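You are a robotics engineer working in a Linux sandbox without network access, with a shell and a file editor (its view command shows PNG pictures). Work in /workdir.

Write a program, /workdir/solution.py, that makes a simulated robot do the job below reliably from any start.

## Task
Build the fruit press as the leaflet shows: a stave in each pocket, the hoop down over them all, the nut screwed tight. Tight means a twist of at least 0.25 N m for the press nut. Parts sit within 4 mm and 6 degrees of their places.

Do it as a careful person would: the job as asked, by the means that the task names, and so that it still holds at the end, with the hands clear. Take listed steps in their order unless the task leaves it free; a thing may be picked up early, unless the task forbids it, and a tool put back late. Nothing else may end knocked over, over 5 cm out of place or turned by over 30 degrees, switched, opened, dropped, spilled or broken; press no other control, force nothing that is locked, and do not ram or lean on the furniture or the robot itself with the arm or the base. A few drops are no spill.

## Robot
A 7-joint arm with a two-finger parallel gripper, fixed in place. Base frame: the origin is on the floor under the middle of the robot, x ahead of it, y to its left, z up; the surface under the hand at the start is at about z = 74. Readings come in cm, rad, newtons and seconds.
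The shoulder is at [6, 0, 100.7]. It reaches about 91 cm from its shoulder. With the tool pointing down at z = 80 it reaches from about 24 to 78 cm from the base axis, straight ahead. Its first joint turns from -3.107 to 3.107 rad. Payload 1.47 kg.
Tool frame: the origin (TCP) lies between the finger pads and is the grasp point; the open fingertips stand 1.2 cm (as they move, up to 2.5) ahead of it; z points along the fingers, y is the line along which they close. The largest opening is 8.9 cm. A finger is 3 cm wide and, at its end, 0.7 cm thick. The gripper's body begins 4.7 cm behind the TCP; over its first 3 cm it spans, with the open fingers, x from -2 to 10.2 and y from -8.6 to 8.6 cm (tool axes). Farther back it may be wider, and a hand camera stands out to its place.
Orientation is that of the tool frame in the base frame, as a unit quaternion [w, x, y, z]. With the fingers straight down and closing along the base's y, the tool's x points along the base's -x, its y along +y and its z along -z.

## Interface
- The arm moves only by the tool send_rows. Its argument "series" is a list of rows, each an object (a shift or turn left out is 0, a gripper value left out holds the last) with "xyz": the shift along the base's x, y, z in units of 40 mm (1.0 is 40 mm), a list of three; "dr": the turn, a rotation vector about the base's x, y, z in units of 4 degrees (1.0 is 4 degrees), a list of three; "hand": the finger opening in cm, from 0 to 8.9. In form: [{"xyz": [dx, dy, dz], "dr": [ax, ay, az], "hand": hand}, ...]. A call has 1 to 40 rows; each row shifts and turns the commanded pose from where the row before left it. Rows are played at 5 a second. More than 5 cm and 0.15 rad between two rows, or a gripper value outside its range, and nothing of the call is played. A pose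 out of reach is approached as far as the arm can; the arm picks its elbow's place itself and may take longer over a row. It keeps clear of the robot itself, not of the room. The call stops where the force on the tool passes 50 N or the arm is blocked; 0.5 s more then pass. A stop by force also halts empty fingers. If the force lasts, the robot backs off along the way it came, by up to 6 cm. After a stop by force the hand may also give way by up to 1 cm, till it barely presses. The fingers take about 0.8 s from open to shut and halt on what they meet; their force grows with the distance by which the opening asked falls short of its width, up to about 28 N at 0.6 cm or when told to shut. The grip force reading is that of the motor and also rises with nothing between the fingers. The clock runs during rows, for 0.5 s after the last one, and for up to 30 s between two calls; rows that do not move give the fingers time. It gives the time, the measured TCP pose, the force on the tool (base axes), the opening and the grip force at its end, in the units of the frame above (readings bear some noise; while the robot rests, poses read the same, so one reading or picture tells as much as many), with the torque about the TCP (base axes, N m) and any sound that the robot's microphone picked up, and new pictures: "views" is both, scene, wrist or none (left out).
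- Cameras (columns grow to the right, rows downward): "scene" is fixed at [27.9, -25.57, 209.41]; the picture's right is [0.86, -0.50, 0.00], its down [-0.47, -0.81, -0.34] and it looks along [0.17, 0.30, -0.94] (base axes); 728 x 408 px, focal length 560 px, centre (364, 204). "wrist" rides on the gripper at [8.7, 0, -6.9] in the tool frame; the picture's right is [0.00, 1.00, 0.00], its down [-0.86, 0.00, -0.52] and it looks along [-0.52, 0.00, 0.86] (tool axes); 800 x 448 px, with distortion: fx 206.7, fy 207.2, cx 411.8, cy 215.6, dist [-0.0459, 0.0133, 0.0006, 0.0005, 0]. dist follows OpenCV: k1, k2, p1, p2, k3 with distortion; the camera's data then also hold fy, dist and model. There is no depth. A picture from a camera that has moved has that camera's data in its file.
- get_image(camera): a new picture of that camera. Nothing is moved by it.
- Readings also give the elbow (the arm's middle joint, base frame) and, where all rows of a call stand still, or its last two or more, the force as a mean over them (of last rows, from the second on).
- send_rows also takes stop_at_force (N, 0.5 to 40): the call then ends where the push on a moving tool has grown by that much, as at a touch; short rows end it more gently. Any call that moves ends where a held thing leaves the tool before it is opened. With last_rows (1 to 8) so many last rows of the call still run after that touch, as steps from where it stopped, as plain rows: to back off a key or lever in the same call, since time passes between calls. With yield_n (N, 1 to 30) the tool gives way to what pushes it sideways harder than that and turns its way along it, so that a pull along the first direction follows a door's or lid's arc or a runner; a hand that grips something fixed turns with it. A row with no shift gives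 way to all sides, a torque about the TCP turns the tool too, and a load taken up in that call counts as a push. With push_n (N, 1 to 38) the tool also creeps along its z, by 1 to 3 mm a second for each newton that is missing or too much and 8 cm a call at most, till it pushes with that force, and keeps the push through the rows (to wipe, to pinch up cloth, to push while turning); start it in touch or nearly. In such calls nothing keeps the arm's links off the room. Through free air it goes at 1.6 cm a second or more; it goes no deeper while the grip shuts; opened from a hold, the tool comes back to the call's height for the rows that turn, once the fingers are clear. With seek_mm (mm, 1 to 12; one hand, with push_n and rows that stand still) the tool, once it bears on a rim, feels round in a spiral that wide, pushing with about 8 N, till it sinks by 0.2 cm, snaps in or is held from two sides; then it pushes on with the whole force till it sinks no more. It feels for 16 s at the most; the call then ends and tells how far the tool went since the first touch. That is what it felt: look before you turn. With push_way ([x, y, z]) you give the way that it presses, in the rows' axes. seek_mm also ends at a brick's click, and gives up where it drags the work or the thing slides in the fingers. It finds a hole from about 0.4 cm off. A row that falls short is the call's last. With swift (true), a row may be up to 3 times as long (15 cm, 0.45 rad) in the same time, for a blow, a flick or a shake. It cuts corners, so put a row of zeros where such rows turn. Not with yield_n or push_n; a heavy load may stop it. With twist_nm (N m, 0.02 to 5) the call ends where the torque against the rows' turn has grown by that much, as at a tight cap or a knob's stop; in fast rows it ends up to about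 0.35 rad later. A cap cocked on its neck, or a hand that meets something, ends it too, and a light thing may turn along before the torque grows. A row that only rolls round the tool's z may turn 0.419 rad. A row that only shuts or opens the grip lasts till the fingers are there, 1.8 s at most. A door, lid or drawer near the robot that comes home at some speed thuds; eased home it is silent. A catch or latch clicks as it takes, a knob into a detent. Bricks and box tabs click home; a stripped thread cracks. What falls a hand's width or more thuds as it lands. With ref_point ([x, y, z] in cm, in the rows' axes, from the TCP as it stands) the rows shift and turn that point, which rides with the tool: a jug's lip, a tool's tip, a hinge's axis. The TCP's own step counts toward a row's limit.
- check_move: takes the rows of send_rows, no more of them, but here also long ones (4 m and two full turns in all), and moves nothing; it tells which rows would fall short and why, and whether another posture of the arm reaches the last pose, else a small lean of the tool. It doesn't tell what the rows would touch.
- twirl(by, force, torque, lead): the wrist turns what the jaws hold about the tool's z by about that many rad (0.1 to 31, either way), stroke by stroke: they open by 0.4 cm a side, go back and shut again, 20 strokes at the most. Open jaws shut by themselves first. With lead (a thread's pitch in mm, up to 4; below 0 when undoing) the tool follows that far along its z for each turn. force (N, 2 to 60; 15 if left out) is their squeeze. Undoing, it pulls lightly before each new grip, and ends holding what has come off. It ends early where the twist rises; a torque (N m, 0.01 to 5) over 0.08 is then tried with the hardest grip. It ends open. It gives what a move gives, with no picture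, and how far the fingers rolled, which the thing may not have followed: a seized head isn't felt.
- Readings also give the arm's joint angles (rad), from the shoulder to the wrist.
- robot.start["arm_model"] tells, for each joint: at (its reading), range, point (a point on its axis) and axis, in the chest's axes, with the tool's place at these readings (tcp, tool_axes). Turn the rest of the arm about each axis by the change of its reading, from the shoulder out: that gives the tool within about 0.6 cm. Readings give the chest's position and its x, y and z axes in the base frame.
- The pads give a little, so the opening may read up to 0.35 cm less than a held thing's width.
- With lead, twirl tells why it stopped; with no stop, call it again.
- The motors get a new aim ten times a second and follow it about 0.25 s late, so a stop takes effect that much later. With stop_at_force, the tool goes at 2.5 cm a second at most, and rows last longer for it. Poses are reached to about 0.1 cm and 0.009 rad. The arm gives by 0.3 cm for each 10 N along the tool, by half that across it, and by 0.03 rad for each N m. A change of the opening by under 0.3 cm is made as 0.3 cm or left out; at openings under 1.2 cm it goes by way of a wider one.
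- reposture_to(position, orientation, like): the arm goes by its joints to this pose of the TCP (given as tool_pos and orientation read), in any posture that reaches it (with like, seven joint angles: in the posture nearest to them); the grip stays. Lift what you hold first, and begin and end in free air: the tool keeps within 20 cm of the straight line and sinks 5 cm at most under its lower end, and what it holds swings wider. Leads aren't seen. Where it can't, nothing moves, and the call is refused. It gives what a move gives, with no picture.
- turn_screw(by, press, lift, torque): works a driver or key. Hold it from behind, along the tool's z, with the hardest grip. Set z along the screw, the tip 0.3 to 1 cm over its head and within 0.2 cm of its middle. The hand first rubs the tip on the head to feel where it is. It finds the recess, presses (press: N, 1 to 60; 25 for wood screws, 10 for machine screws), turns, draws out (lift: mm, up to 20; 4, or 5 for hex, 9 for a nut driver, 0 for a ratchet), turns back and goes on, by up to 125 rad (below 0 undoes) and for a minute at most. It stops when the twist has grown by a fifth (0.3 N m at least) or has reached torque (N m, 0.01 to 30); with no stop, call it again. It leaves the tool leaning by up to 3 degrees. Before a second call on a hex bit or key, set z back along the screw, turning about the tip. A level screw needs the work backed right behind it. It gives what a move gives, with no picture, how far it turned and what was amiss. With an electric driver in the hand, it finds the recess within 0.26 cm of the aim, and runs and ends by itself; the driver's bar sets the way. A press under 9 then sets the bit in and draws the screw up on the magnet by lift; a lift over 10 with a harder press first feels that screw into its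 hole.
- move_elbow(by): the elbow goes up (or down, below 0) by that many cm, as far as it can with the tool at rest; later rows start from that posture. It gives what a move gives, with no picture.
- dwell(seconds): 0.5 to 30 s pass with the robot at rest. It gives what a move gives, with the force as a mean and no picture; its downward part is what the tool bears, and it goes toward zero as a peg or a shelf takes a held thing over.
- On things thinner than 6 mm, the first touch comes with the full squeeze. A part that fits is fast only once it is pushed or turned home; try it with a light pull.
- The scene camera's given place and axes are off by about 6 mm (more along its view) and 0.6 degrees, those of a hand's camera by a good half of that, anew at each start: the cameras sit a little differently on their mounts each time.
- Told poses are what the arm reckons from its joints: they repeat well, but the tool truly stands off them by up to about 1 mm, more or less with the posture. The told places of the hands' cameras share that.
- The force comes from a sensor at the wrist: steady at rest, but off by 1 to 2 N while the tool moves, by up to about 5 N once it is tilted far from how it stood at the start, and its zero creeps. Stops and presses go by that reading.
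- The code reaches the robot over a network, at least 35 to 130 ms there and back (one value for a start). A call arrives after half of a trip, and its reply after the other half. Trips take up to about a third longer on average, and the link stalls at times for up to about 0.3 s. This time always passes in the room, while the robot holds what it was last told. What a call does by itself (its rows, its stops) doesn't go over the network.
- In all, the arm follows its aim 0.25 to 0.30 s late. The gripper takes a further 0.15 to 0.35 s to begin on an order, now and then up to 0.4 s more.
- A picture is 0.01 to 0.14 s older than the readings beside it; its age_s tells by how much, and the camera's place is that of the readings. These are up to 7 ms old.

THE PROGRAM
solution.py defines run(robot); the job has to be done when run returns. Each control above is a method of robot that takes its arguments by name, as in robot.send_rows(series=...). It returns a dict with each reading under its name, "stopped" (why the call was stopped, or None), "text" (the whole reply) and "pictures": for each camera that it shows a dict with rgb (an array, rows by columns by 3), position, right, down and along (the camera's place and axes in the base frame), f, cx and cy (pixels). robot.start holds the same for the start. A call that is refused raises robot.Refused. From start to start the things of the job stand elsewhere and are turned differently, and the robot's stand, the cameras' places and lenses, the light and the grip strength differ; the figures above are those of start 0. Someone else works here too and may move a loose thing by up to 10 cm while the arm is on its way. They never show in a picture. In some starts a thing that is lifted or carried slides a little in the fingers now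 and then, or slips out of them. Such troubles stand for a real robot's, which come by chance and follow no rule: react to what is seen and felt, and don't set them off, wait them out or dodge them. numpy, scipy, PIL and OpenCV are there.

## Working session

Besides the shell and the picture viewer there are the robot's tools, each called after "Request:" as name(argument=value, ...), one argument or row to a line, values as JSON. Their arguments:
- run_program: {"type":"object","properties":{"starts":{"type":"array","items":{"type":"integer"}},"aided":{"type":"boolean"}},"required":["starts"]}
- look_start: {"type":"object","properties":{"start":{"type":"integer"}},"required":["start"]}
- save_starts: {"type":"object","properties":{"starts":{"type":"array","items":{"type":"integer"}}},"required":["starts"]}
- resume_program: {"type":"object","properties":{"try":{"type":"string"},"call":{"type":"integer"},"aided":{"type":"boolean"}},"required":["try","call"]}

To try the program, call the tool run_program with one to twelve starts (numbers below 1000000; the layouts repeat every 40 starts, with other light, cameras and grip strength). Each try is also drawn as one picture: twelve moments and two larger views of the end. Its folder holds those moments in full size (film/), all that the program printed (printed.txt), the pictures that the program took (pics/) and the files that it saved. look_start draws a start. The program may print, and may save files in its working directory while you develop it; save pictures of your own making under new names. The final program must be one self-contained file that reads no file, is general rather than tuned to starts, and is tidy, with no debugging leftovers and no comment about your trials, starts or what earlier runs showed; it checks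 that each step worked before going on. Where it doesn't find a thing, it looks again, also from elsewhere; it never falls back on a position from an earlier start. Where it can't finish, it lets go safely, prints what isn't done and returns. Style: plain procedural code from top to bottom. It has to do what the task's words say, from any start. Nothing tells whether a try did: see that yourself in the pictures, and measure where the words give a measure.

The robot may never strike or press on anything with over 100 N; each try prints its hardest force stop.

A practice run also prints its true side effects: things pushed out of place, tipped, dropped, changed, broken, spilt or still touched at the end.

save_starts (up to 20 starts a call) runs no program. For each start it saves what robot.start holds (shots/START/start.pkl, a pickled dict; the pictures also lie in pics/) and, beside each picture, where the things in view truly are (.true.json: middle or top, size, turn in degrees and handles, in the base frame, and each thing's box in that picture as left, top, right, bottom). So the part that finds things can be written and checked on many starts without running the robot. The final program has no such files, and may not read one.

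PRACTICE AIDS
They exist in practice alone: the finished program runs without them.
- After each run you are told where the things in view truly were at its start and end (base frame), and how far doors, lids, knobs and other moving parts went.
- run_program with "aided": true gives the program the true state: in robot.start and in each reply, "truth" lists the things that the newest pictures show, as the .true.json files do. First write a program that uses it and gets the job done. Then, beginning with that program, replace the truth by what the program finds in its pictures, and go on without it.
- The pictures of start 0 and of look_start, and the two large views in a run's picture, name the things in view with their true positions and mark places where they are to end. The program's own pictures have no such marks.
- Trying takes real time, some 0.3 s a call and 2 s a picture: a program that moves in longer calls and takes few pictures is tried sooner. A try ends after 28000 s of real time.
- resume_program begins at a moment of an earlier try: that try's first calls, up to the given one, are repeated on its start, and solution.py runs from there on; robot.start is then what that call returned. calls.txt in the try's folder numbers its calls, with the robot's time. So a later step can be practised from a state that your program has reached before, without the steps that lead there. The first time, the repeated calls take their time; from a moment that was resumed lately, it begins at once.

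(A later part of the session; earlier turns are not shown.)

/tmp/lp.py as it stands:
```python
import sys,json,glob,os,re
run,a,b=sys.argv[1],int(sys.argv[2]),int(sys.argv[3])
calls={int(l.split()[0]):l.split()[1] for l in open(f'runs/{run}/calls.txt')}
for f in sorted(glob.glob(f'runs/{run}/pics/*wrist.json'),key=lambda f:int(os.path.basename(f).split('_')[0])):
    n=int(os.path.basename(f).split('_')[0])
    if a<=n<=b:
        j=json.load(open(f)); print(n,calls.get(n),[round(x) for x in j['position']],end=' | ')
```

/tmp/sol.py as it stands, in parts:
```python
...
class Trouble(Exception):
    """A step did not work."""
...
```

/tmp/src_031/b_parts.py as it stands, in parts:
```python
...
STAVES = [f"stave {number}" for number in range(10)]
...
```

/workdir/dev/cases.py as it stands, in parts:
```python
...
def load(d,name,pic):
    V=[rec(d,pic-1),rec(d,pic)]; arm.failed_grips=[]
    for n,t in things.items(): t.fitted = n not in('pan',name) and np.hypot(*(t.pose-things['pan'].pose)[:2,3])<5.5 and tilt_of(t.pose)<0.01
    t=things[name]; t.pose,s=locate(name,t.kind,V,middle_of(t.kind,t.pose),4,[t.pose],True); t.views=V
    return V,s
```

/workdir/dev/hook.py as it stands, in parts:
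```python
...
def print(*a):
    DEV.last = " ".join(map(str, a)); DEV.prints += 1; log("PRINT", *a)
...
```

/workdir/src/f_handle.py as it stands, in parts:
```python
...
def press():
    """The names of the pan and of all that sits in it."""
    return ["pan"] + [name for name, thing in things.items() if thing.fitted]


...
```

View /tmp/m.png

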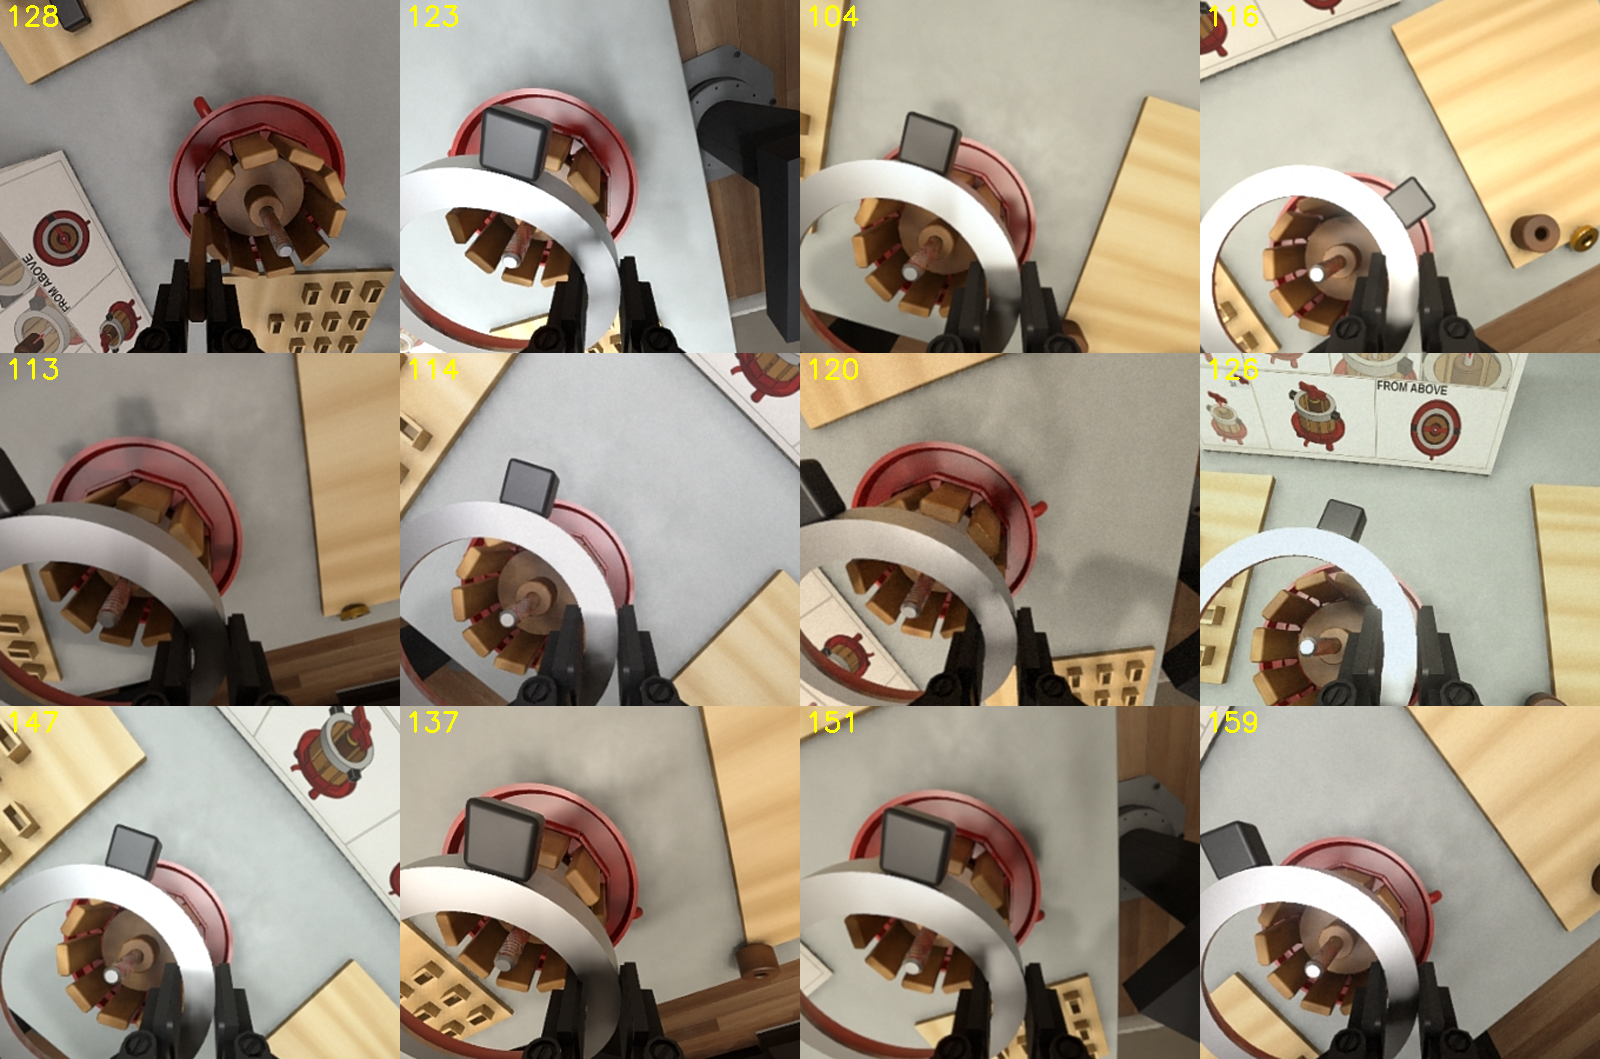

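Request:
run_program(
  starts=[201,245,290,335,379,422,467,509,554,598,647,691],
)

```text
start 201: the program ran to its end; ended at 1313 s after 594 calls; force stops 0; side effects: none; picture: runs/035_start201/film.png
truly, at the start (base frame, cm): press pan middle [50.6, 33.6, 81.3], turned 130.0 degrees; stave middle [19.7, 43.4, 78.8], turned 40.0 degrees; stave middle [23.1, 46.3, 78.8], turned 40.0 degrees; stave middle [26.5, 49.2, 78.8], turned 40.0 degrees; stave middle [23.8, 38.5, 78.8], turned 40.0 degrees; stave middle [27.2, 41.4, 78.8], turned 40.0 degrees; stave middle [30.7, 44.4, 78.8], turned 40.0 degrees; stave middle [28.0, 33.7, 78.8], turned 40.0 degrees; stave middle [31.4, 36.6, 78.8], turned 40.0 degrees; stave middle [34.8, 39.5, 78.8], turned 40.0 degrees; stave middle [34.1, 47.3, 78.8], turned 40.0 degrees; basket hoop middle [79.8, 14.6, 75.9], turned 136.0 degrees; strainer disc middle [62.6, 12.7, 75.7], turned -47.0 degrees; pressing plate middle [71.0, 3.8, 77.1], turned -47.0 degrees; spacer block middle [50.2, 10.1, 76.2], turned 12.0 degrees; thrust washer middle [59.6, 3.8, 75.4], turned 81.0 degrees
truly, at the end (base frame, cm): press pan middle [50.6, 33.6, 81.3], turned 130.0 degrees; stave middle [52.8, 37.4, 81.2], turned -122.0 degrees; stave middle [54.9, 35.0, 81.2], turned 22.0 degrees; stave middle [55.0, 31.8, 81.2], turned -14.0 degrees; stave middle [53.3, 29.1, 81.2], turned -50.0 degrees; stave middle [50.4, 27.8, 81.2], turned -86.0 degrees; stave middle [47.3, 28.6, 81.2], turned -122.0 degrees; stave middle [44.9, 34.3, 81.2], turned -14.0 degrees; stave middle [45.2, 31.1, 81.2], turned 22.0 degrees; basket hoop middle [50.0, 33.1, 84.3], turned 130.0 degrees; pressing plate middle [50.0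, 33.1, 80.9], turned -4.0 degrees; spacer block middle [50.0, 33.1, 84.6], turned 151.0 degrees; thrust washer middle [50.0, 33.1, 86.6], turned 119.0 degrees; press nut middle [50.0, 33.0, 88.2], turned 103.0 degrees; stave board middle [31.8, 45.3, 75.3], turned -50.0 degrees; press leaflet middle [77.2, 48.7, 87.3], turned -57.0 degrees
stave 9: it slipped out of the fingers
The press is built.

start 245: the program ran to its end; ended at 1254 s after 545 calls; force stops 0; side effects: none; picture: runs/035_start245/film.png
truly, at the start (base frame, cm): press pan middle [46.9, 26.6, 81.3], turned -136.0 degrees; stave middle [17.8, 39.5, 78.8], turned 58.0 degrees; stave middle [20.2, 43.3, 78.8], turned 58.0 degrees; stave middle [22.5, 47.1, 78.8], turned 58.0 degrees; stave middle [23.3, 36.1, 78.8], turned 58.0 degrees; stave middle [25.6, 40.0, 78.8], turned 58.0 degrees; stave middle [28.0, 43.8, 78.8], turned 58.0 degrees; stave middle [28.7, 32.8, 78.8], turned 58.0 degrees; stave middle [31.1, 36.6, 78.8], turned 58.0 degrees; stave middle [33.4, 40.4, 78.8], turned 58.0 degrees; stave middle [30.3, 47.6, 78.8], turned 58.0 degrees; basket hoop middle [83.2, 9.9, 75.9], turned 141.0 degrees; strainer disc middle [61.6, 5.2, 75.7], turned -45.0 degrees; pressing plate middle [72.2, -4.2, 77.1], turned -171.0 degrees; spacer block middle [51.7, 1.1, 76.6], turned -36.0 degrees; thrust washer middle [54.6, -7.5, 75.0], turned -14.0 degrees
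truly, at the end (base frame, cm): press pan middle [46.9, 26.6, 81.3], turned -136.0 degrees; stave middle [42.9, 28.5, 81.2], turned -28.0 degrees; stave middle [42.4, 25.4, 81.2], turned 8.0 degrees; stave middle [52.7, 26.8, 81.2], turned 8.0 degrees; stave middle [52.1, 23.6, 81.2], turned -28.0 degrees; stave middle [46.6, 20.9, 81.2], turned 80.0 degrees; stave middle [43.8, 22.4, 81.2], turned 44.0 degrees; stave middle [49.8, 21.4, 81.2], turned 116.0 degrees; stave middle [48.3, 31.2, 81.2], turned -100.0 degrees; basket hoop middle [47.6, 26.1, 84.3], turned -136.0 degrees; pressing plate middle [47.5, 26.1, 80.9], turned -140.0 degrees; spacer block middle [47.4, 26.0, 84.6], turned -8.0 degrees; thrust washer middle [47.5, 26.1, 86.6], turned -118.0 degrees; press nut middle [47.5, 26.1, 88.2], turned 95.0 degrees; press leaflet middle [71.1, 45.7, 87.3], turned -34.0 degrees; stave board middle [28.8, 45.0, 75.3], turned -32.0 degrees
The press is built.

start 290: the program ran to its end; ended at 1227 s after 564 calls; force stops 0; side effects: none; picture: runs/035_start290/film.png
truly, at the start (base frame, cm): press pan middle [42.1, 28.7, 81.3], turned -24.0 degrees; stave middle [9.3, 44.7, 78.8], turned 42.0 degrees; stave middle [12.6, 47.7, 78.8], turned 42.0 degrees; stave middle [15.9, 50.7, 78.8], turned 42.0 degrees; stave middle [13.6, 39.9, 78.8], turned 42.0 degrees; stave middle [16.9, 43.0, 78.8], turned 42.0 degrees; stave middle [20.2, 46.0, 78.8], turned 42.0 degrees; stave middle [17.9, 35.2, 78.8], turned 42.0 degrees; stave middle [21.2, 38.2, 78.8], turned 42.0 degrees; stave middle [24.5, 41.3, 78.8], turned 42.0 degrees; stave middle [23.5, 49.0, 78.8], turned 42.0 degrees; basket hoop middle [78.9, 7.7, 75.9],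 turned 42.0 degrees; strainer disc middle [60.1, 5.4, 75.7], turned 40.0 degrees; pressing plate middle [67.5, -1.3, 77.1], turned -46.0 degrees; spacer block middle [48.5, 4.3, 76.6], turned -147.0 degrees; thrust washer middle [56.8, -2.5, 75.4], turned 120.0 degrees
truly, at the end (base frame, cm): press pan middle [42.1, 28.7, 81.3], turned -24.0 degrees; stave middle [45.0, 24.9, 81.2], turned -60.0 degrees; stave middle [41.9, 24.2, 81.2], turned -96.0 degrees; stave middle [38.9, 25.6, 81.2], turned -133.0 degrees; stave middle [37.4, 28.4, 81.2], turned 11.0 degrees; stave middle [37.7, 31.5, 81.2], turned -24.0 degrees; stave middle [45.9, 33.2, 81.2], turned -132.0 degrees; stave middle [47.5, 30.5, 81.2], turned 12.0 degrees; stave middle [47.1, 27.2, 81.2], turned -24.0 degrees; basket hoop middle [42.4, 29.4, 84.3], turned 155.0 degrees; pressing plate middle [42.4, 29.3, 80.9], turned -9.0 degrees; spacer block middle [42.4, 29.4, 84.6], turned -111.0 degrees; thrust washer middle [42.4, 29.4, 86.6], turned -158.0 degrees; press nut middle [42.4, 29.4, 88.2], turned -75.0 degrees; press leaflet middle [66.4, 49.2, 87.3], turned -45.0 degrees; stave board middle [21.3, 47.0, 75.3], turned -48.0 degrees
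washer: it slipped out of the fingers
The press is built.

start 335: the program ran to its end; ended at 1194 s after 537 calls; force stops 0; side effects: none; picture: runs/035_start335/film.png
truly, at the start (base frame, cm): press pan middle [43.9, 25.1, 81.3], turned -124.0 degrees; stave middle [15.6, 42.7, 78.8], turned 41.0 degrees; stave middle [19.0, 45.6, 78.8], turned 41.0 degrees; stave middle [22.4, 48.5, 78.8], turned 41.0 degrees; stave middle [19.8, 37.8, 78.8], turned 41.0 degrees; stave middle [23.2, 40.8, 78.8], turned 41.0 degrees; stave middle [26.6, 43.7, 78.8], turned 41.0 degrees; stave middle [24.0, 33.0, 78.8], turned 41.0 degrees; stave middle [27.4, 35.9, 78.8], turned 41.0 degrees; stave middle [30.8, 38.8, 78.8], turned 41.0 degrees; stave middle [30.0, 46.6, 78.8], turned 41.0 degrees; basket hoop middle [72.8, 10.2, 75.9], turned -41.0 degrees; strainer disc middle [61.3, 2.4, 75.7], turned -114.0 degrees; pressing plate middle [70.3, -4.3, 77.1], turned -41.0 degrees; spacer block middle [53.1, -2.2, 76.6], turned -41.0 degrees; thrust washer middle [66.0, -18.1, 75.2], turned -31.0 degrees
truly, at the end (base frame, cm): press pan middle [43.9, 25.1, 81.3], turned -124.0 degrees; stave middle [39.7, 22.9, 81.2], turned 20.0 degrees; stave middle [39.6, 26.1, 81.2], turned -16.0 degrees; stave middle [41.4, 28.8, 81.2], turned -52.0 degrees; stave middle [47.5, 29.0, 81.2], turned -124.0 degrees; stave middle [49.6, 23.3, 81.2], turned -16.0 degrees; stave middle [47.8, 20.6, 81.2], turned -52.0 degrees; stave middle [44.8, 19.5, 81.2], turned -88.0 degrees; stave middle [41.6, 20.4, 81.2], turned -124.0 degrees; basket hoop middle [44.6, 24.7, 84.3], turned 57.0 degrees; pressing plate middle [44.6, 24.7, 80.9], turned -19.0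 degrees; spacer block middle [44.5, 24.7, 84.6], turned -17.0 degrees; thrust washer middle [44.6, 24.8, 86.6], turned -156.0 degrees; press nut middle [44.6, 24.7, 88.2], turned 99.0 degrees; stave board middle [27.7, 44.6, 75.3], turned -49.0 degrees; press leaflet middle [74.7, 42.3, 87.3], turned -40.0 degrees
The press is built.

start 379: the program ran to its end; ended at 1384 s after 626 calls; force stops 0; side effects: none; picture: runs/035_start379/film.png
truly, at the start (base frame, cm): press pan middle [56.6, 35.8, 81.3], turned -113.0 degrees; stave middle [19.8, 43.4, 78.8], turned 44.0 degrees; stave middle [23.0, 46.5, 78.8], turned 44.0 degrees; stave middle [26.2, 49.7, 78.8], turned 44.0 degrees; stave middle [24.2, 38.8, 78.8], turned 44.0 degrees; stave middle [27.5, 41.9, 78.8], turned 44.0 degrees; stave middle [30.7, 45.1, 78.8], turned 44.0 degrees; stave middle [28.7, 34.2, 78.8], turned 44.0 degrees; stave middle [31.9, 37.3, 78.8], turned 44.0 degrees; stave middle [35.2, 40.5, 78.8], turned 44.0 degrees; stave middle [33.9, 48.2, 78.8], turned 44.0 degrees; basket hoop middle [87.4, 15.8, 75.9], turned 63.0 degrees; strainer disc middle [64.6, 15.3, 75.7], turned 134.0 degrees; pressing plate middle [77.3, 3.6, 77.1], turned -45.0 degrees; spacer block middle [55.0, 8.5, 76.1], turned 96.0 degrees; thrust washer middle [65.1, 2.2, 75.4], turned -45.0 degrees
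truly, at the end (base frame, cm): press pan middle [56.6, 35.8, 81.3], turned -113.0 degrees; stave middle [52.9, 32.8, 81.2], turned 31.0 degrees; stave middle [52.2, 36.0, 81.2], turned -5.0 degrees; stave middle [53.5, 38.9, 81.2], turned -41.0 degrees; stave middle [56.2, 40.6, 81.2], turned -77.0 degrees; stave middle [62.6, 35.0, 81.2], turned -5.0 degrees; stave middle [58.5, 30.4, 81.2], turned -77.0 degrees; stave middle [55.4, 30.7, 81.2], turned -113.0 degrees; stave middle [64.9, 32.5, 79.1], turned 160.0 degrees; basket hoop middle [57.4, 35.6, 84.3], turned 67.0 degrees; pressing plate middle [57.4, 35.5, 80.9], turned -8.0 degrees; spacer block middle [57.4, 35.5, 84.6], turned -125.0 degrees; thrust washer middle [57.4, 35.5, 86.6], turned -9.0 degrees; press nut middle [57.4, 35.5, 88.2], turned 99.0 degrees; press leaflet middle [75.2, 53.4, 87.3], turned -46.0 degrees; stave board middle [31.8, 46.1, 75.3], turned -46.0 degrees
stave 9: it stands proud
The press is built.

start 422: the program ran to its end; ended at 1164 s after 534 calls; force stops 0; side effects: none; picture: runs/035_start422/film.png
truly, at the start (base frame, cm): press pan middle [57.1, 32.4, 81.3], turned -9.0 degrees; stave middle [22.9, 45.5, 78.8], turned 54.0 degrees; stave middle [25.5, 49.2, 78.8], turned 54.0 degrees; stave middle [28.1, 52.8, 78.8], turned 54.0 degrees; stave middle [28.1, 41.8, 78.8], turned 54.0 degrees; stave middle [30.7, 45.4, 78.8], turned 54.0 degrees; stave middle [33.3, 49.1, 78.8], turned 54.0 degrees; stave middle [33.2, 38.0, 78.8], turned 54.0 degrees; stave middle [35.9, 41.7, 78.8], turned 54.0 degrees; stave middle [38.5, 45.3, 78.8], turned 54.0 degrees; stave middle [36.0, 52.7, 78.8], turned 54.0 degrees; basket hoop middle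 [78.4, 18.0, 75.9], turned -39.0 degrees; strainer disc middle [66.9, 11.1, 75.7], turned -39.0 degrees; pressing plate middle [76.4, 3.4, 77.1], turned -39.0 degrees; spacer block middle [57.9, 4.5, 76.6], turned 151.0 degrees; thrust washer middle [64.4, 0.7, 75.4], turned -39.0 degrees
truly, at the end (base frame, cm): press pan middle [57.1, 32.4, 81.3], turned -9.0 degrees; stave middle [61.0, 29.6, 81.2], turned -45.0 degrees; stave middle [58.1, 28.1, 81.2], turned -81.0 degrees; stave middle [55.0, 28.6, 81.2], turned -117.0 degrees; stave middle [52.7, 30.8, 81.2], turned 27.0 degrees; stave middle [52.1, 34.0, 81.2], turned -9.0 degrees; stave middle [56.4, 38.3, 81.2], turned -81.0 degrees; stave middle [59.6, 37.8, 81.2], turned -117.0 degrees; stave middle [61.8, 35.6, 81.2], turned 27.0 degrees; stave middle [62.4, 32.4, 81.2], turned -9.0 degrees; stave middle [53.6, 36.9, 81.2], turned -45.0 degrees; basket hoop middle [57.4, 33.3, 84.3], turned -9.0 degrees; pressing plate middle [57.2, 33.2, 80.9], turned -9.0 degrees; spacer block middle [57.2, 33.2, 84.6], turned -166.0 degrees; thrust washer middle [57.3, 33.2, 86.6], turned -3.0 degrees; press nut middle [57.3, 33.2, 88.2], turned 97.0 degrees
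The press is built.

start 467: the program ran to its end; ended at 1310 s after 577 calls; force stops 0; side effects: none; picture: runs/035_start467/film.png
truly, at the start (base frame, cm): press pan middle [64.1, 34.3, 81.3], turned -109.0 degrees; stave middle [31.6, 50.0, 78.8], turned 37.0 degrees; stave middle [35.2, 52.7, 78.8], turned 37.0 degrees; stave middle [38.8, 55.4, 78.8], turned 37.0 degrees; stave middle [35.4, 44.9, 78.8], turned 37.0 degrees; stave middle [39.0, 47.5, 78.8], turned 37.0 degrees; stave middle [42.6, 50.2, 78.8], turned 37.0 degrees; stave middle [39.3, 39.7, 78.8], turned 37.0 degrees; stave middle [42.9, 42.4, 78.8], turned 37.0 degrees; stave middle [46.5, 45.1, 78.8], turned 37.0 degrees; stave middle [46.3, 52.9, 78.8], turned 37.0 degrees; basket hoop middle [85.7, 16.2, 75.9], turned -46.0 degrees; strainer disc middle [70.8, 13.7, 75.7], turned -40.0 degrees; pressing plate middle [78.8, 3.8, 77.1], turned 55.0 degrees; spacer block middle [65.0, 5.6, 76.6], turned -46.0 degrees; thrust washer middle [69.8, 0.7, 75.4], turned -46.0 degrees
truly, at the end (base frame, cm): press pan middle [51.5, 30.4, 81.3], turned -111.0 degrees; stave middle [47.9, 27.3, 81.2], turned -146.0 degrees; stave middle [48.2, 33.4, 81.2], turned -39.0 degrees; stave middle [47.1, 30.4, 81.2], turned -3.0 degrees; stave middle [54.1, 35.0, 81.2], turned -111.0 degrees; stave middle [57.5, 29.9, 81.2], turned -3.0 degrees; stave middle [56.6, 32.9, 81.2], turned -147.0 degrees; stave middle [56.4, 26.9, 81.2], turned -38.0 degrees; stave middle [50.4, 25.2, 81.2], turned -111.0 degrees; stave middle [53.7, 25.1, 81.2], turned -75.0 degrees; stave middle [50.9, 35.1, 81.2], turned -75.0 degrees; basket hoop middle [52.3, 30.1, 84.3], turned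 70.0 degrees; pressing plate middle [52.3, 30.1, 80.9], turned 92.0 degrees; spacer block middle [52.2, 30.1, 84.6], turned -6.0 degrees; thrust washer middle [52.3, 30.1, 86.6], turned -6.0 degrees; press nut middle [52.2, 30.1, 88.2], turned 97.0 degrees
The press is built.

start 509: the program ran to its end; ended at 1340 s after 573 calls; force stops 0; side effects: none; picture: runs/035_start509/film.png
truly, at the start (base frame, cm): press pan middle [49.2, 27.3, 81.3], turned -25.0 degrees; stave middle [18.3, 47.8, 78.8], turned 42.0 degrees; stave middle [21.6, 50.9, 78.8], turned 42.0 degrees; stave middle [24.9, 53.9, 78.8], turned 42.0 degrees; stave middle [22.6, 43.1, 78.8], turned 42.0 degrees; stave middle [25.9, 46.1, 78.8], turned 42.0 degrees; stave middle [29.3, 49.2, 78.8], turned 42.0 degrees; stave middle [26.9, 38.4, 78.8], turned 42.0 degrees; stave middle [30.2, 41.4, 78.8], turned 42.0 degrees; stave middle [33.6, 44.4, 78.8], turned 42.0 degrees; stave middle [32.6, 52.2, 78.8], turned 42.0 degrees; basket hoop middle [88.2, 14.1, 75.9], turned -117.0 degrees; strainer disc middle [67.4, 7.4, 75.7], turned 43.0 degrees; pressing plate middle [76.6, -4.9, 77.1], turned -82.0 degrees; spacer block middle [54.4, 7.5, 76.2], turned 4.0 degrees; thrust washer middle [58.0, 0.2, 75.4], turned 3.0 degrees
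truly, at the end (base frame, cm): press pan middle [49.2, 27.3, 81.3], turned -25.0 degrees; stave middle [52.1, 23.5, 81.2], turned -61.0 degrees; stave middle [48.9, 22.9, 81.2], turned -97.0 degrees; stave middle [46.0, 24.2, 81.2], turned -133.0 degrees; stave middle [44.4, 27.0, 81.2], turned 11.0 degrees; stave middle [44.8, 30.3, 81.2], turned -25.0 degrees; stave middle [50.2, 33.2, 81.2], turned -97.0 degrees; stave middle [53.1, 31.9, 81.2], turned -133.0 degrees; stave middle [54.7, 29.1, 81.2], turned 11.0 degrees; stave middle [54.3, 25.9, 81.2], turned -25.0 degrees; stave middle [47.0, 32.6, 81.2], turned -61.0 degrees; basket hoop middle [49.6, 28.1, 84.3], turned -25.0 degrees; pressing plate middle [49.5, 28.0, 80.9], turned -45.0 degrees; spacer block middle [49.6, 28.0, 84.6], turned 139.0 degrees; thrust washer middle [49.5, 28.1, 86.6], turned 36.0 degrees; press nut middle [49.6, 28.1, 88.2], turned -82.0 degrees
The press is built.

start 554: the program ran to its end; ended at 1262 s after 577 calls; force stops 0; side effects: none; picture: runs/035_start554/film.png
truly, at the start (base frame, cm): press pan middle [53.6, 25.5, 81.3], turned -111.0 degrees; stave middle [25.5, 44.5, 78.8], turned 46.0 degrees; stave middle [28.6, 47.8, 78.8], turned 46.0 degrees; stave middle [31.8, 51.0, 78.8], turned 46.0 degrees; stave middle [30.1, 40.1, 78.8], turned 46.0 degrees; stave middle [33.2, 43.3, 78.8], turned 46.0 degrees; stave middle [36.4, 46.6, 78.8], turned 46.0 degrees; stave middle [34.7, 35.6, 78.8], turned 46.0 degrees; stave middle [37.8, 38.9, 78.8], turned 46.0 degrees; stave middle [41.0, 42.1, 78.8], turned 46.0 degrees; stave middle [39.5, 49.8, 78.8], turned 46.0 degrees; basket hoop middle [84.2, 14.1, 75.9], turned 137.0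 degrees; strainer disc middle [70.4, 7.2, 75.7], turned -44.0 degrees; pressing plate middle [79.1, -1.4, 77.1], turned -44.0 degrees; spacer block middle [61.2, 3.6, 76.6], turned -93.0 degrees; thrust washer middle [88.3, -0.1, 75.4], turned -46.0 degrees
truly, at the end (base frame, cm): press pan middle [53.7, 25.5, 81.3], turned -111.0 degrees; stave middle [50.0, 22.4, 81.2], turned -147.0 degrees; stave middle [50.4, 28.5, 81.2], turned -39.0 degrees; stave middle [49.2, 25.4, 81.2], turned -3.0 degrees; stave middle [59.6, 24.9, 81.2], turned -3.0 degrees; stave middle [58.5, 21.9, 81.2], turned -39.0 degrees; stave middle [52.6, 20.3, 81.2], turned -111.0 degrees; stave middle [55.7, 20.2, 81.2], turned -75.0 degrees; basket hoop middle [54.4, 25.1, 84.3], turned -111.0 degrees; pressing plate middle [54.5, 25.2, 80.9], turned -21.0 degrees; spacer block middle [54.4, 25.1, 84.6], turned -69.0 degrees; thrust washer middle [54.5, 25.2, 86.6], turned -21.0 degrees; press nut middle [54.4, 25.2, 88.2], turned -88.0 degrees; stave board middle [37.4, 47.6, 75.3], turned -44.0 degrees; press parts board middle [77.6, 5.1, 74.5], turned -44.0 degrees; press leaflet middle [83.5, 48.5, 87.3], turned -43.0 degrees
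The press is built.

start 598: the program ran to its end; ended at 1415 s after 661 calls; force stops 0; side effects: none; picture: runs/035_start598/film.png
truly, at the start (base frame, cm): press pan middle [51.5, 11.8, 81.3], turned 55.0 degrees; stave middle [24.4, 30.3, 78.8], turned 52.0 degrees; stave middle [27.2, 33.9, 78.8], turned 52.0 degrees; stave middle [30.0, 37.4, 78.8], turned 52.0 degrees; stave middle [29.5, 26.4, 78.8], turned 52.0 degrees; stave middle [32.2, 29.9, 78.8], turned 52.0 degrees; stave middle [35.0, 33.5, 78.8], turned 52.0 degrees; stave middle [34.5, 22.5, 78.8], turned 52.0 degrees; stave middle [37.3, 26.0, 78.8], turned 52.0 degrees; stave middle [40.0, 29.5, 78.8], turned 52.0 degrees; stave middle [37.8, 37.0, 78.8], turned 52.0 degrees; basket hoop middle [88.4, 0.8, 75.9], turned 112.0 degrees; strainer disc middle [67.9, -2.9, 75.7], turned -44.0 degrees; pressing plate middle [76.6, -11.4, 77.1], turned -44.0 degrees; spacer block middle [59.6, -8.2, 76.6], turned -44.0 degrees; thrust washer middle [64.5, -12.9, 75.4], turned -44.0 degrees
truly, at the end (base frame, cm): press pan middle [51.5, 11.8, 81.3], turned 55.0 degrees; stave middle [54.0, 8.1, 81.2], turned -53.0 degrees; stave middle [55.8, 10.7, 81.2], turned -17.0 degrees; stave middle [45.9, 13.8, 81.2], turned 163.0 degrees; stave middle [45.9, 10.6, 81.2], turned 19.0 degrees; stave middle [47.9, 8.0, 81.2], turned 55.0 degrees; stave middle [53.9, 16.5, 81.2], turned 55.0 degrees; stave middle [50.8, 17.5, 81.2], turned 91.0 degrees; stave middle [47.7, 16.4, 81.2], turned 127.0 degrees; stave middle [50.9, 7.0, 81.2], turned 91.0 degrees; basket hoop middle [50.9, 12.2, 84.3], turned -125.0 degrees; pressing plate middle [50.8, 12.2, 80.9], turned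 -15.0 degrees; spacer block middle [50.8, 12.3, 84.6], turned -20.0 degrees; thrust washer middle [50.8, 12.3, 86.6], turned -20.0 degrees; press nut middle [50.9, 12.3, 88.2], turned -115.0 degrees; stave board middle [35.9, 34.7, 75.3], turned -38.0 degrees
stave 1: it slipped out of the fingers
hoop: it slipped out of the fingers
The press is built.

start 647: the program ran to its end; ended at 1421 s after 621 calls; force stops 0; side effects: none; picture: runs/035_start647/film.png
truly, at the start (base frame, cm): press pan middle [46.7, 23.2, 81.3], turned 7.0 degrees; stave middle [15.8, 38.5, 78.8], turned 46.0 degrees; stave middle [18.9, 41.7, 78.8], turned 46.0 degrees; stave middle [22.0, 45.0, 78.8], turned 46.0 degrees; stave middle [20.4, 34.0, 78.8], turned 46.0 degrees; stave middle [23.5, 37.3, 78.8], turned 46.0 degrees; stave middle [26.6, 40.5, 78.8], turned 46.0 degrees; stave middle [25.0, 29.6, 78.8], turned 46.0 degrees; stave middle [28.1, 32.8, 78.8], turned 46.0 degrees; stave middle [31.2, 36.1, 78.8], turned 46.0 degrees; stave middle [29.7, 43.8, 78.8], turned 46.0 degrees; basket hoop middle [72.6, 11.4, 75.9], turned -40.0 degrees; strainer disc middle [61.0, 4.7, 75.7], turned -40.0 degrees; pressing plate middle [73.0, -6.6, 77.1], turned -66.0 degrees; spacer block middle [51.8, 1.7, 76.6], turned 27.0 degrees; thrust washer middle [58.4, -5.7, 75.4], turned -40.0 degrees
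truly, at the end (base frame, cm): press pan middle [46.7, 23.2, 81.3], turned 7.0 degrees; stave middle [51.2, 21.6, 81.2], turned -29.0 degrees; stave middle [48.8, 19.3, 81.2], turned -65.0 degrees; stave middle [45.6, 18.9, 81.2], turned -101.0 degrees; stave middle [42.8, 20.4, 81.2], turned -137.0 degrees; stave middle [41.4, 23.4, 81.2], turned 7.0 degrees; stave middle [44.4, 28.8, 81.2], turned -65.0 degrees; stave middle [47.6, 29.2, 81.2], turned -101.0 degrees; stave middle [50.4, 27.6, 81.2], turned -137.0 degrees; stave middle [51.8, 24.7, 81.2], turned 7.0 degrees; stave middle [42.0, 26.6, 81.2], turned -29.0 degrees; basket hoop middle [46.7, 24.1, 84.3], turned 7.0 degrees; pressing plate middle [46.5, 24.0, 80.9], turned -30.0 degrees; spacer block middle [46.5, 24.0, 84.6], turned 64.0 degrees; thrust washer middle [46.6, 24.1, 86.6], turned 0.0 degrees; press nut middle [46.6, 24.0, 88.2], turned 97.0 degrees
stave 7: it slipped out of the fingers
The press is built.

start 691: the program ran to its end; ended at 1420 s after 646 calls; force stops 0; side effects: none; picture: runs/035_start691/film.png
truly, at the start (base frame, cm): press pan middle [56.6, 35.4, 81.3], turned 75.0 degrees; stave middle [23.8, 48.0, 78.8], turned 43.0 degrees; stave middle [27.1, 51.1, 78.8], turned 43.0 degrees; stave middle [30.4, 54.1, 78.8], turned 43.0 degrees; stave middle [28.1, 43.3, 78.8], turned 43.0 degrees; stave middle [31.5, 46.4, 78.8], turned 43.0 degrees; stave middle [34.8, 49.4, 78.8], turned 43.0 degrees; stave middle [32.5, 38.6, 78.8], turned 43.0 degrees; stave middle [35.8, 41.7, 78.8], turned 43.0 degrees; stave middle [39.1, 44.7, 78.8], turned 43.0 degrees; stave middle [38.1, 52.5, 78.8], turned 43.0 degrees; basket hoop middle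 [81.3, 18.3, 75.9], turned -43.0 degrees; strainer disc middle [67.4, 11.0, 75.7], turned 157.0 degrees; pressing plate middle [78.2, 3.9, 77.1], turned -43.0 degrees; spacer block middle [58.3, 5.9, 76.6], turned 173.0 degrees; thrust washer middle [64.5, -1.9, 75.1], turned 155.0 degrees
truly, at the end (base frame, cm): press pan middle [59.6, 30.7, 81.3], turned 68.0 degrees; stave middle [64.0, 30.6, 81.2], turned -4.0 degrees; stave middle [62.9, 27.7, 81.2], turned -40.0 degrees; stave middle [60.2, 25.9, 81.2], turned -76.0 degrees; stave middle [57.0, 26.1, 81.2], turned -112.0 degrees; stave middle [54.5, 28.2, 81.2], turned -148.0 degrees; stave middle [54.9, 34.3, 81.2], turned -40.0 degrees; stave middle [53.7, 31.4, 81.2], turned -4.0 degrees; basket hoop middle [58.9, 31.0, 84.3], turned 68.0 degrees; pressing plate middle [58.9, 31.0, 80.9], turned -22.0 degrees; spacer block middle [58.9, 30.9, 84.6], turned -176.0 degrees; thrust washer middle [58.9, 31.0, 86.6], turned 35.0 degrees; press nut middle [58.9, 31.0, 88.2], turned -87.0 degrees; press leaflet middle [84.6, 45.7, 87.3], turned -38.0 degrees; press parts board middle [76.6, 10.3, 74.5], turned -43.0 degrees; stave board middle [35.8, 50.4, 75.3], turned -47.0 degrees
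The press is built.
```

View /workdir/runs/035_start379/film.png

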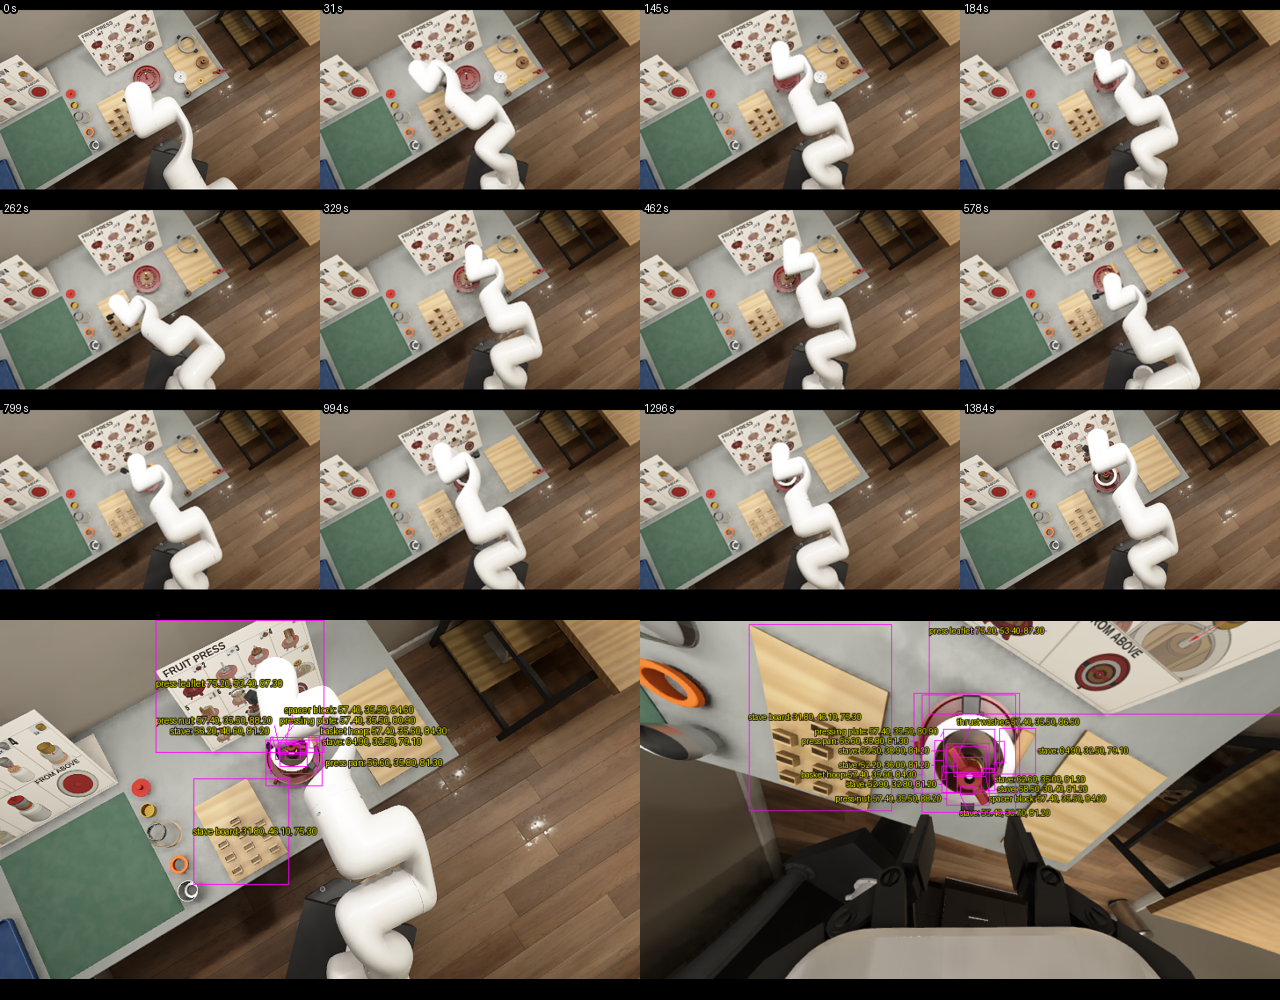

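```bash
cd /workdir; python3 /tmp/lp.py 035_start379 95 430 | sed -E 's/ [0-9]+\.[0-9] \[/[/g; s/, /,/g'
```

```text
95[64,40,100] | 99[64,40,97] | 103[29,47,97] | 113[61,23,95] | 130[26,44,97] | 142[68,27,95] | 157[28,54,97] | 168[71,35,95] | 196[59,32,104] | 198[67,35,101] | 200[64,40,107] | 202[59,32,104] | 205[67,35,101] | 214[67,39,101] | 221[71,35,95] | 237[25,51,97] | 245[66,43,95] | 259[23,40,97] | 270[58,46,101] | 273[42,35,95] | 291[22,48,97] | 302[68,38,95] | 304[55,25,95] | 319[18,45,97] | 331[64,48,95] | 345[20,56,97] | 353[55,49,95] | 372[17,53,97] | 380[48,45,95] | 394[14,50,97] | 402[44,37,95] | 416[76,18,94] | 421[86,15,97] | 425[88,10,95] | 
```

```bash
cd /workdir && python3 - <<'E'
import cv2,numpy as np
ims=[]
for n in (168,196,198,205,214,221,245,302):
    im=cv2.imread(f'runs/035_start379/pics/{n:03d}_wrist.png')[10:340,250:640]; cv2.putText(im,str(n),(5,25),0,0.9,(0,255,255),2); ims.append(im)
cv2.imwrite('/tmp/m.png',np.vstack([np.hstack(ims[i:i+4]) for i in (0,4)]))
E
sed -n '160,225p' runs/035_start379/calls.txt | awk '{printf "%s:%s:%s ",$1,$2,substr($4,1,4)}'
```

```text
160:401.6:send 161:403.4:send 162:405.7:send 163:406.9:send 164:408.1:send 165:410.5:send 166:411.6:send 167:416.4:send 168:416.5:get_ 169:419.8:send 170:419.8:get_ 171:434.8:send 172:434.9:get_ 173:438.3:send 174:438.4:get_ 175:441.7:send 176:441.7:get_ 177:456.1:send 178:458.3:send 179:460.1:send 180:462.5:send 181:463.7:send 182:464.8:send 183:467.6:send 184:467.6:get_ 185:469.1:send 186:472.1:send 187:473.3:send 188:474.5:send 189:476.3:send 190:479.3:send 191:479.4:get_ 192:480.7:send 193:483.7:send 194:485.3:send 195:488.1:send 196:490.1:send 197:491.7:send 198:493.2:send 199:495.0:send 200:496.2:send 201:498.4:send 202:501.2:send 203:502.6:send 204:503.9:send 205:508.9:send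 206:509.0:get_ 207:510.4:send 208:513.5:send 209:514.7:send 210:516.1:send 211:517.9:send 212:524.3:send 213:524.4:get_ 214:526.0:send 215:527.8:send 216:529.4:send 217:532.1:send 218:534.0:send 219:536.1:send 220:537.9:send 221:539.1:send 222:541.8:send 223:543.0:send 224:544.3:send 225:548.9:send 
```

View /tmp/m.png

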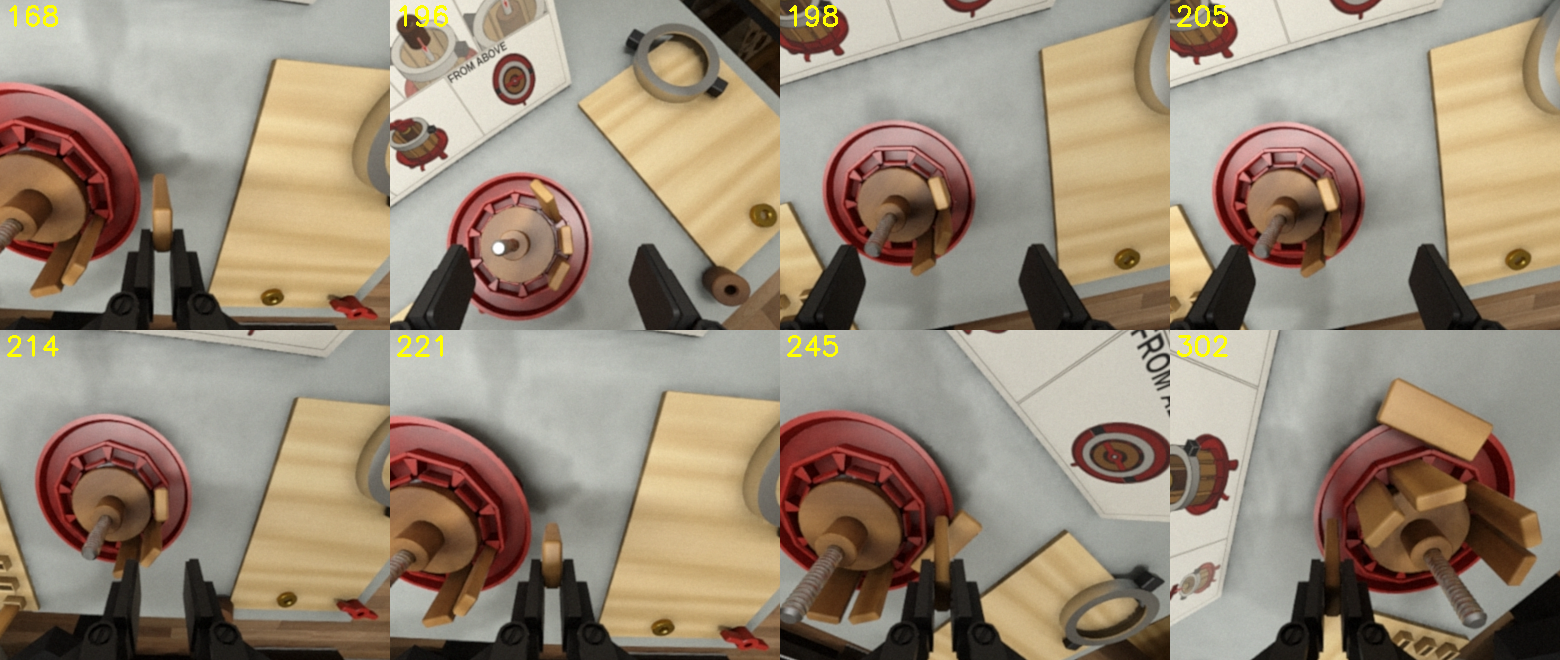

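```bash
cd /workdir && cat > /tmp/lim.py <<'E'

_fill = fill_pocket
def fill_pocket(seat):
    if sum(n in press() for n in STAVES) >= 4: raise Trouble("enough")
    _fill(seat)
E
dev/build.sh /tmp/lim.py; grep -n "^STAVE = " -A14 src/b_parts.py; python3 - <<'E'
import json
for n in (142,157,168,214,221,237,245):
    j=json.load(open(f'/workdir/runs/035_start379/pics/{n:03d}_wrist.json')); print(n,j['position'],j['along'],j['right'])
E
```

```text
161:STAVE = shape(
162-    [box((-0.45, 0.45), (-1.25, 1.25), (0.06, 7.54))],
163-    rests=spins(24)[:12] + [turn @ side for side in (ON_SIDE, ON_FACE) for turn in spins(36)[:18]],
164-    falls=tumbled(90, 11.25, 6), clear=0.65, colour=WOOD, alike=spins(2),
165-    twins=[spin(np.pi), upside_down(7.6), spin(np.pi) @ upside_down(7.6)],
166-    grips=pinch((0, 0, 7.6), 1.0, (1.3, 3), 1.9, [spin(-QUARTER)], (0, 0))
167-    + pinch((0, 0, 7.6), 2.6, (0.5, 3), 2.6, spins(1))
168-    + pinch((0, 0, 1.3), 7.6, (0.5, 2.6), 2.2, [pose((0, 0, 3.8)) @ ON_SIDE]))
169-
170-# The rack as it looks whatever staves have left it, and the hoop's lugs alone, which tell its turn.
171-BARE_RACK = shape(
172-    RACK.solids,
173-    np.vstack([RACK_RIM] + [rectangle((x - 1.05, x + 1.05), (y - 1.6, y + 1.6), 2.5, 1.0) for x, y in SOCKETS]),
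174-    clear=0.55)
175-LUGS = shape(HOOP.solids, edges_of(HOOP.solids[2:]))
142 [68.3, 27.1, 94.97] [-0.5073, -0.1076, -0.8551] [0.2144, -0.9767, -0.0043]
157 [28.14, 54.32, 97.02] [0.3609, -0.3722, -0.8551] [0.7216, 0.6923, 0.0032]
168 [71.06, 35.14, 94.91] [-0.3369, -0.3929, -0.8556] [0.7523, -0.6589, 0.0063]
214 [67.28, 38.67, 100.65] [-0.3377, -0.3881, -0.8575] [0.7505, -0.6608, 0.0035]
221 [71.31, 35.24, 94.94] [-0.3449, -0.3903, -0.8537] [0.7506, -0.6608, -0.0011]
237 [24.71, 51.23, 97.13] [0.3589, -0.3725, -0.8558] [0.7205, 0.6935, 0.0004]
245 [65.84, 43.36, 95.09] [-0.0498, -0.5162, -0.855] [0.9956, -0.0938, -0.0013]
```

Request:
run_program(
  starts=[379],
  aided=true,
)

```text
start 379: the program ran to its end; ended at 428 s after 178 calls; force stops 0; side effects: none; picture: runs/036_start379/film.png
truly, at the start (base frame, cm): press pan middle [56.6, 35.8, 81.3], turned -113.0 degrees; stave middle [19.8, 43.4, 78.8], turned 44.0 degrees; stave middle [23.0, 46.5, 78.8], turned 44.0 degrees; stave middle [26.2, 49.7, 78.8], turned 44.0 degrees; stave middle [24.2, 38.8, 78.8], turned 44.0 degrees; stave middle [27.5, 41.9, 78.8], turned 44.0 degrees; stave middle [30.7, 45.1, 78.8], turned 44.0 degrees; stave middle [28.7, 34.2, 78.8], turned 44.0 degrees; stave middle [31.9, 37.3, 78.8], turned 44.0 degrees; stave middle [35.2, 40.5, 78.8], turned 44.0 degrees; stave middle [33.9, 48.2, 78.8], turned 44.0 degrees; basket hoop middle [87.4, 15.8, 75.9], turned 63.0 degrees; strainer disc middle [64.6, 15.3, 75.7], turned 134.0 degrees; pressing plate middle [77.3, 3.6, 77.1], turned -45.0 degrees; spacer block middle [55.0, 8.5, 76.1], turned 96.0 degrees; thrust washer middle [65.1, 2.2, 75.4], turned -45.0 degrees
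truly, at the end (base frame, cm): press pan middle [56.6, 35.8, 81.3], turned -113.0 degrees; stave middle [19.7, 43.3, 78.8], turned 44.0 degrees; stave middle [22.9, 46.5, 78.8], turned 44.0 degrees; stave middle [26.2, 49.6, 78.8], turned 44.0 degrees; stave middle [24.1, 38.7, 78.8], turned 44.0 degrees; stave middle [27.4, 41.8, 78.8], turned 44.0 degrees; stave middle [62.5, 35.0, 81.2], turned -5.0 degrees; stave middle [28.6, 34.1, 78.8], turned 44.0 degrees; stave middle [58.5, 30.5, 81.2], turned -77.0 degrees; stave middle [55.3, 30.7, 81.2], turned -113.0 degrees; stave middle [61.2, 32.1, 81.2], turned -41.0 degrees; basket hoop middle [87.4, 15.8, 75.9], turned 63.0 degrees; strainer disc middle [57.3, 35.5, 78.1], turned 155.0 degrees; pressing plate middle [57.4, 35.4, 80.9], turned -8.0 degrees; spacer block middle [55.0, 8.5, 76.1], turned 96.0 degrees; thrust washer middle [65.1, 2.2, 75.4], turned -45.0 degrees
Not done: enough. Still to be fitted: stave 0, stave 3, stave 4, stave 6, stave 7, stave 8, hoop, spacer, washer, nut. | prints 1 sim 427.6 calls 178 pics 31 real 386
```

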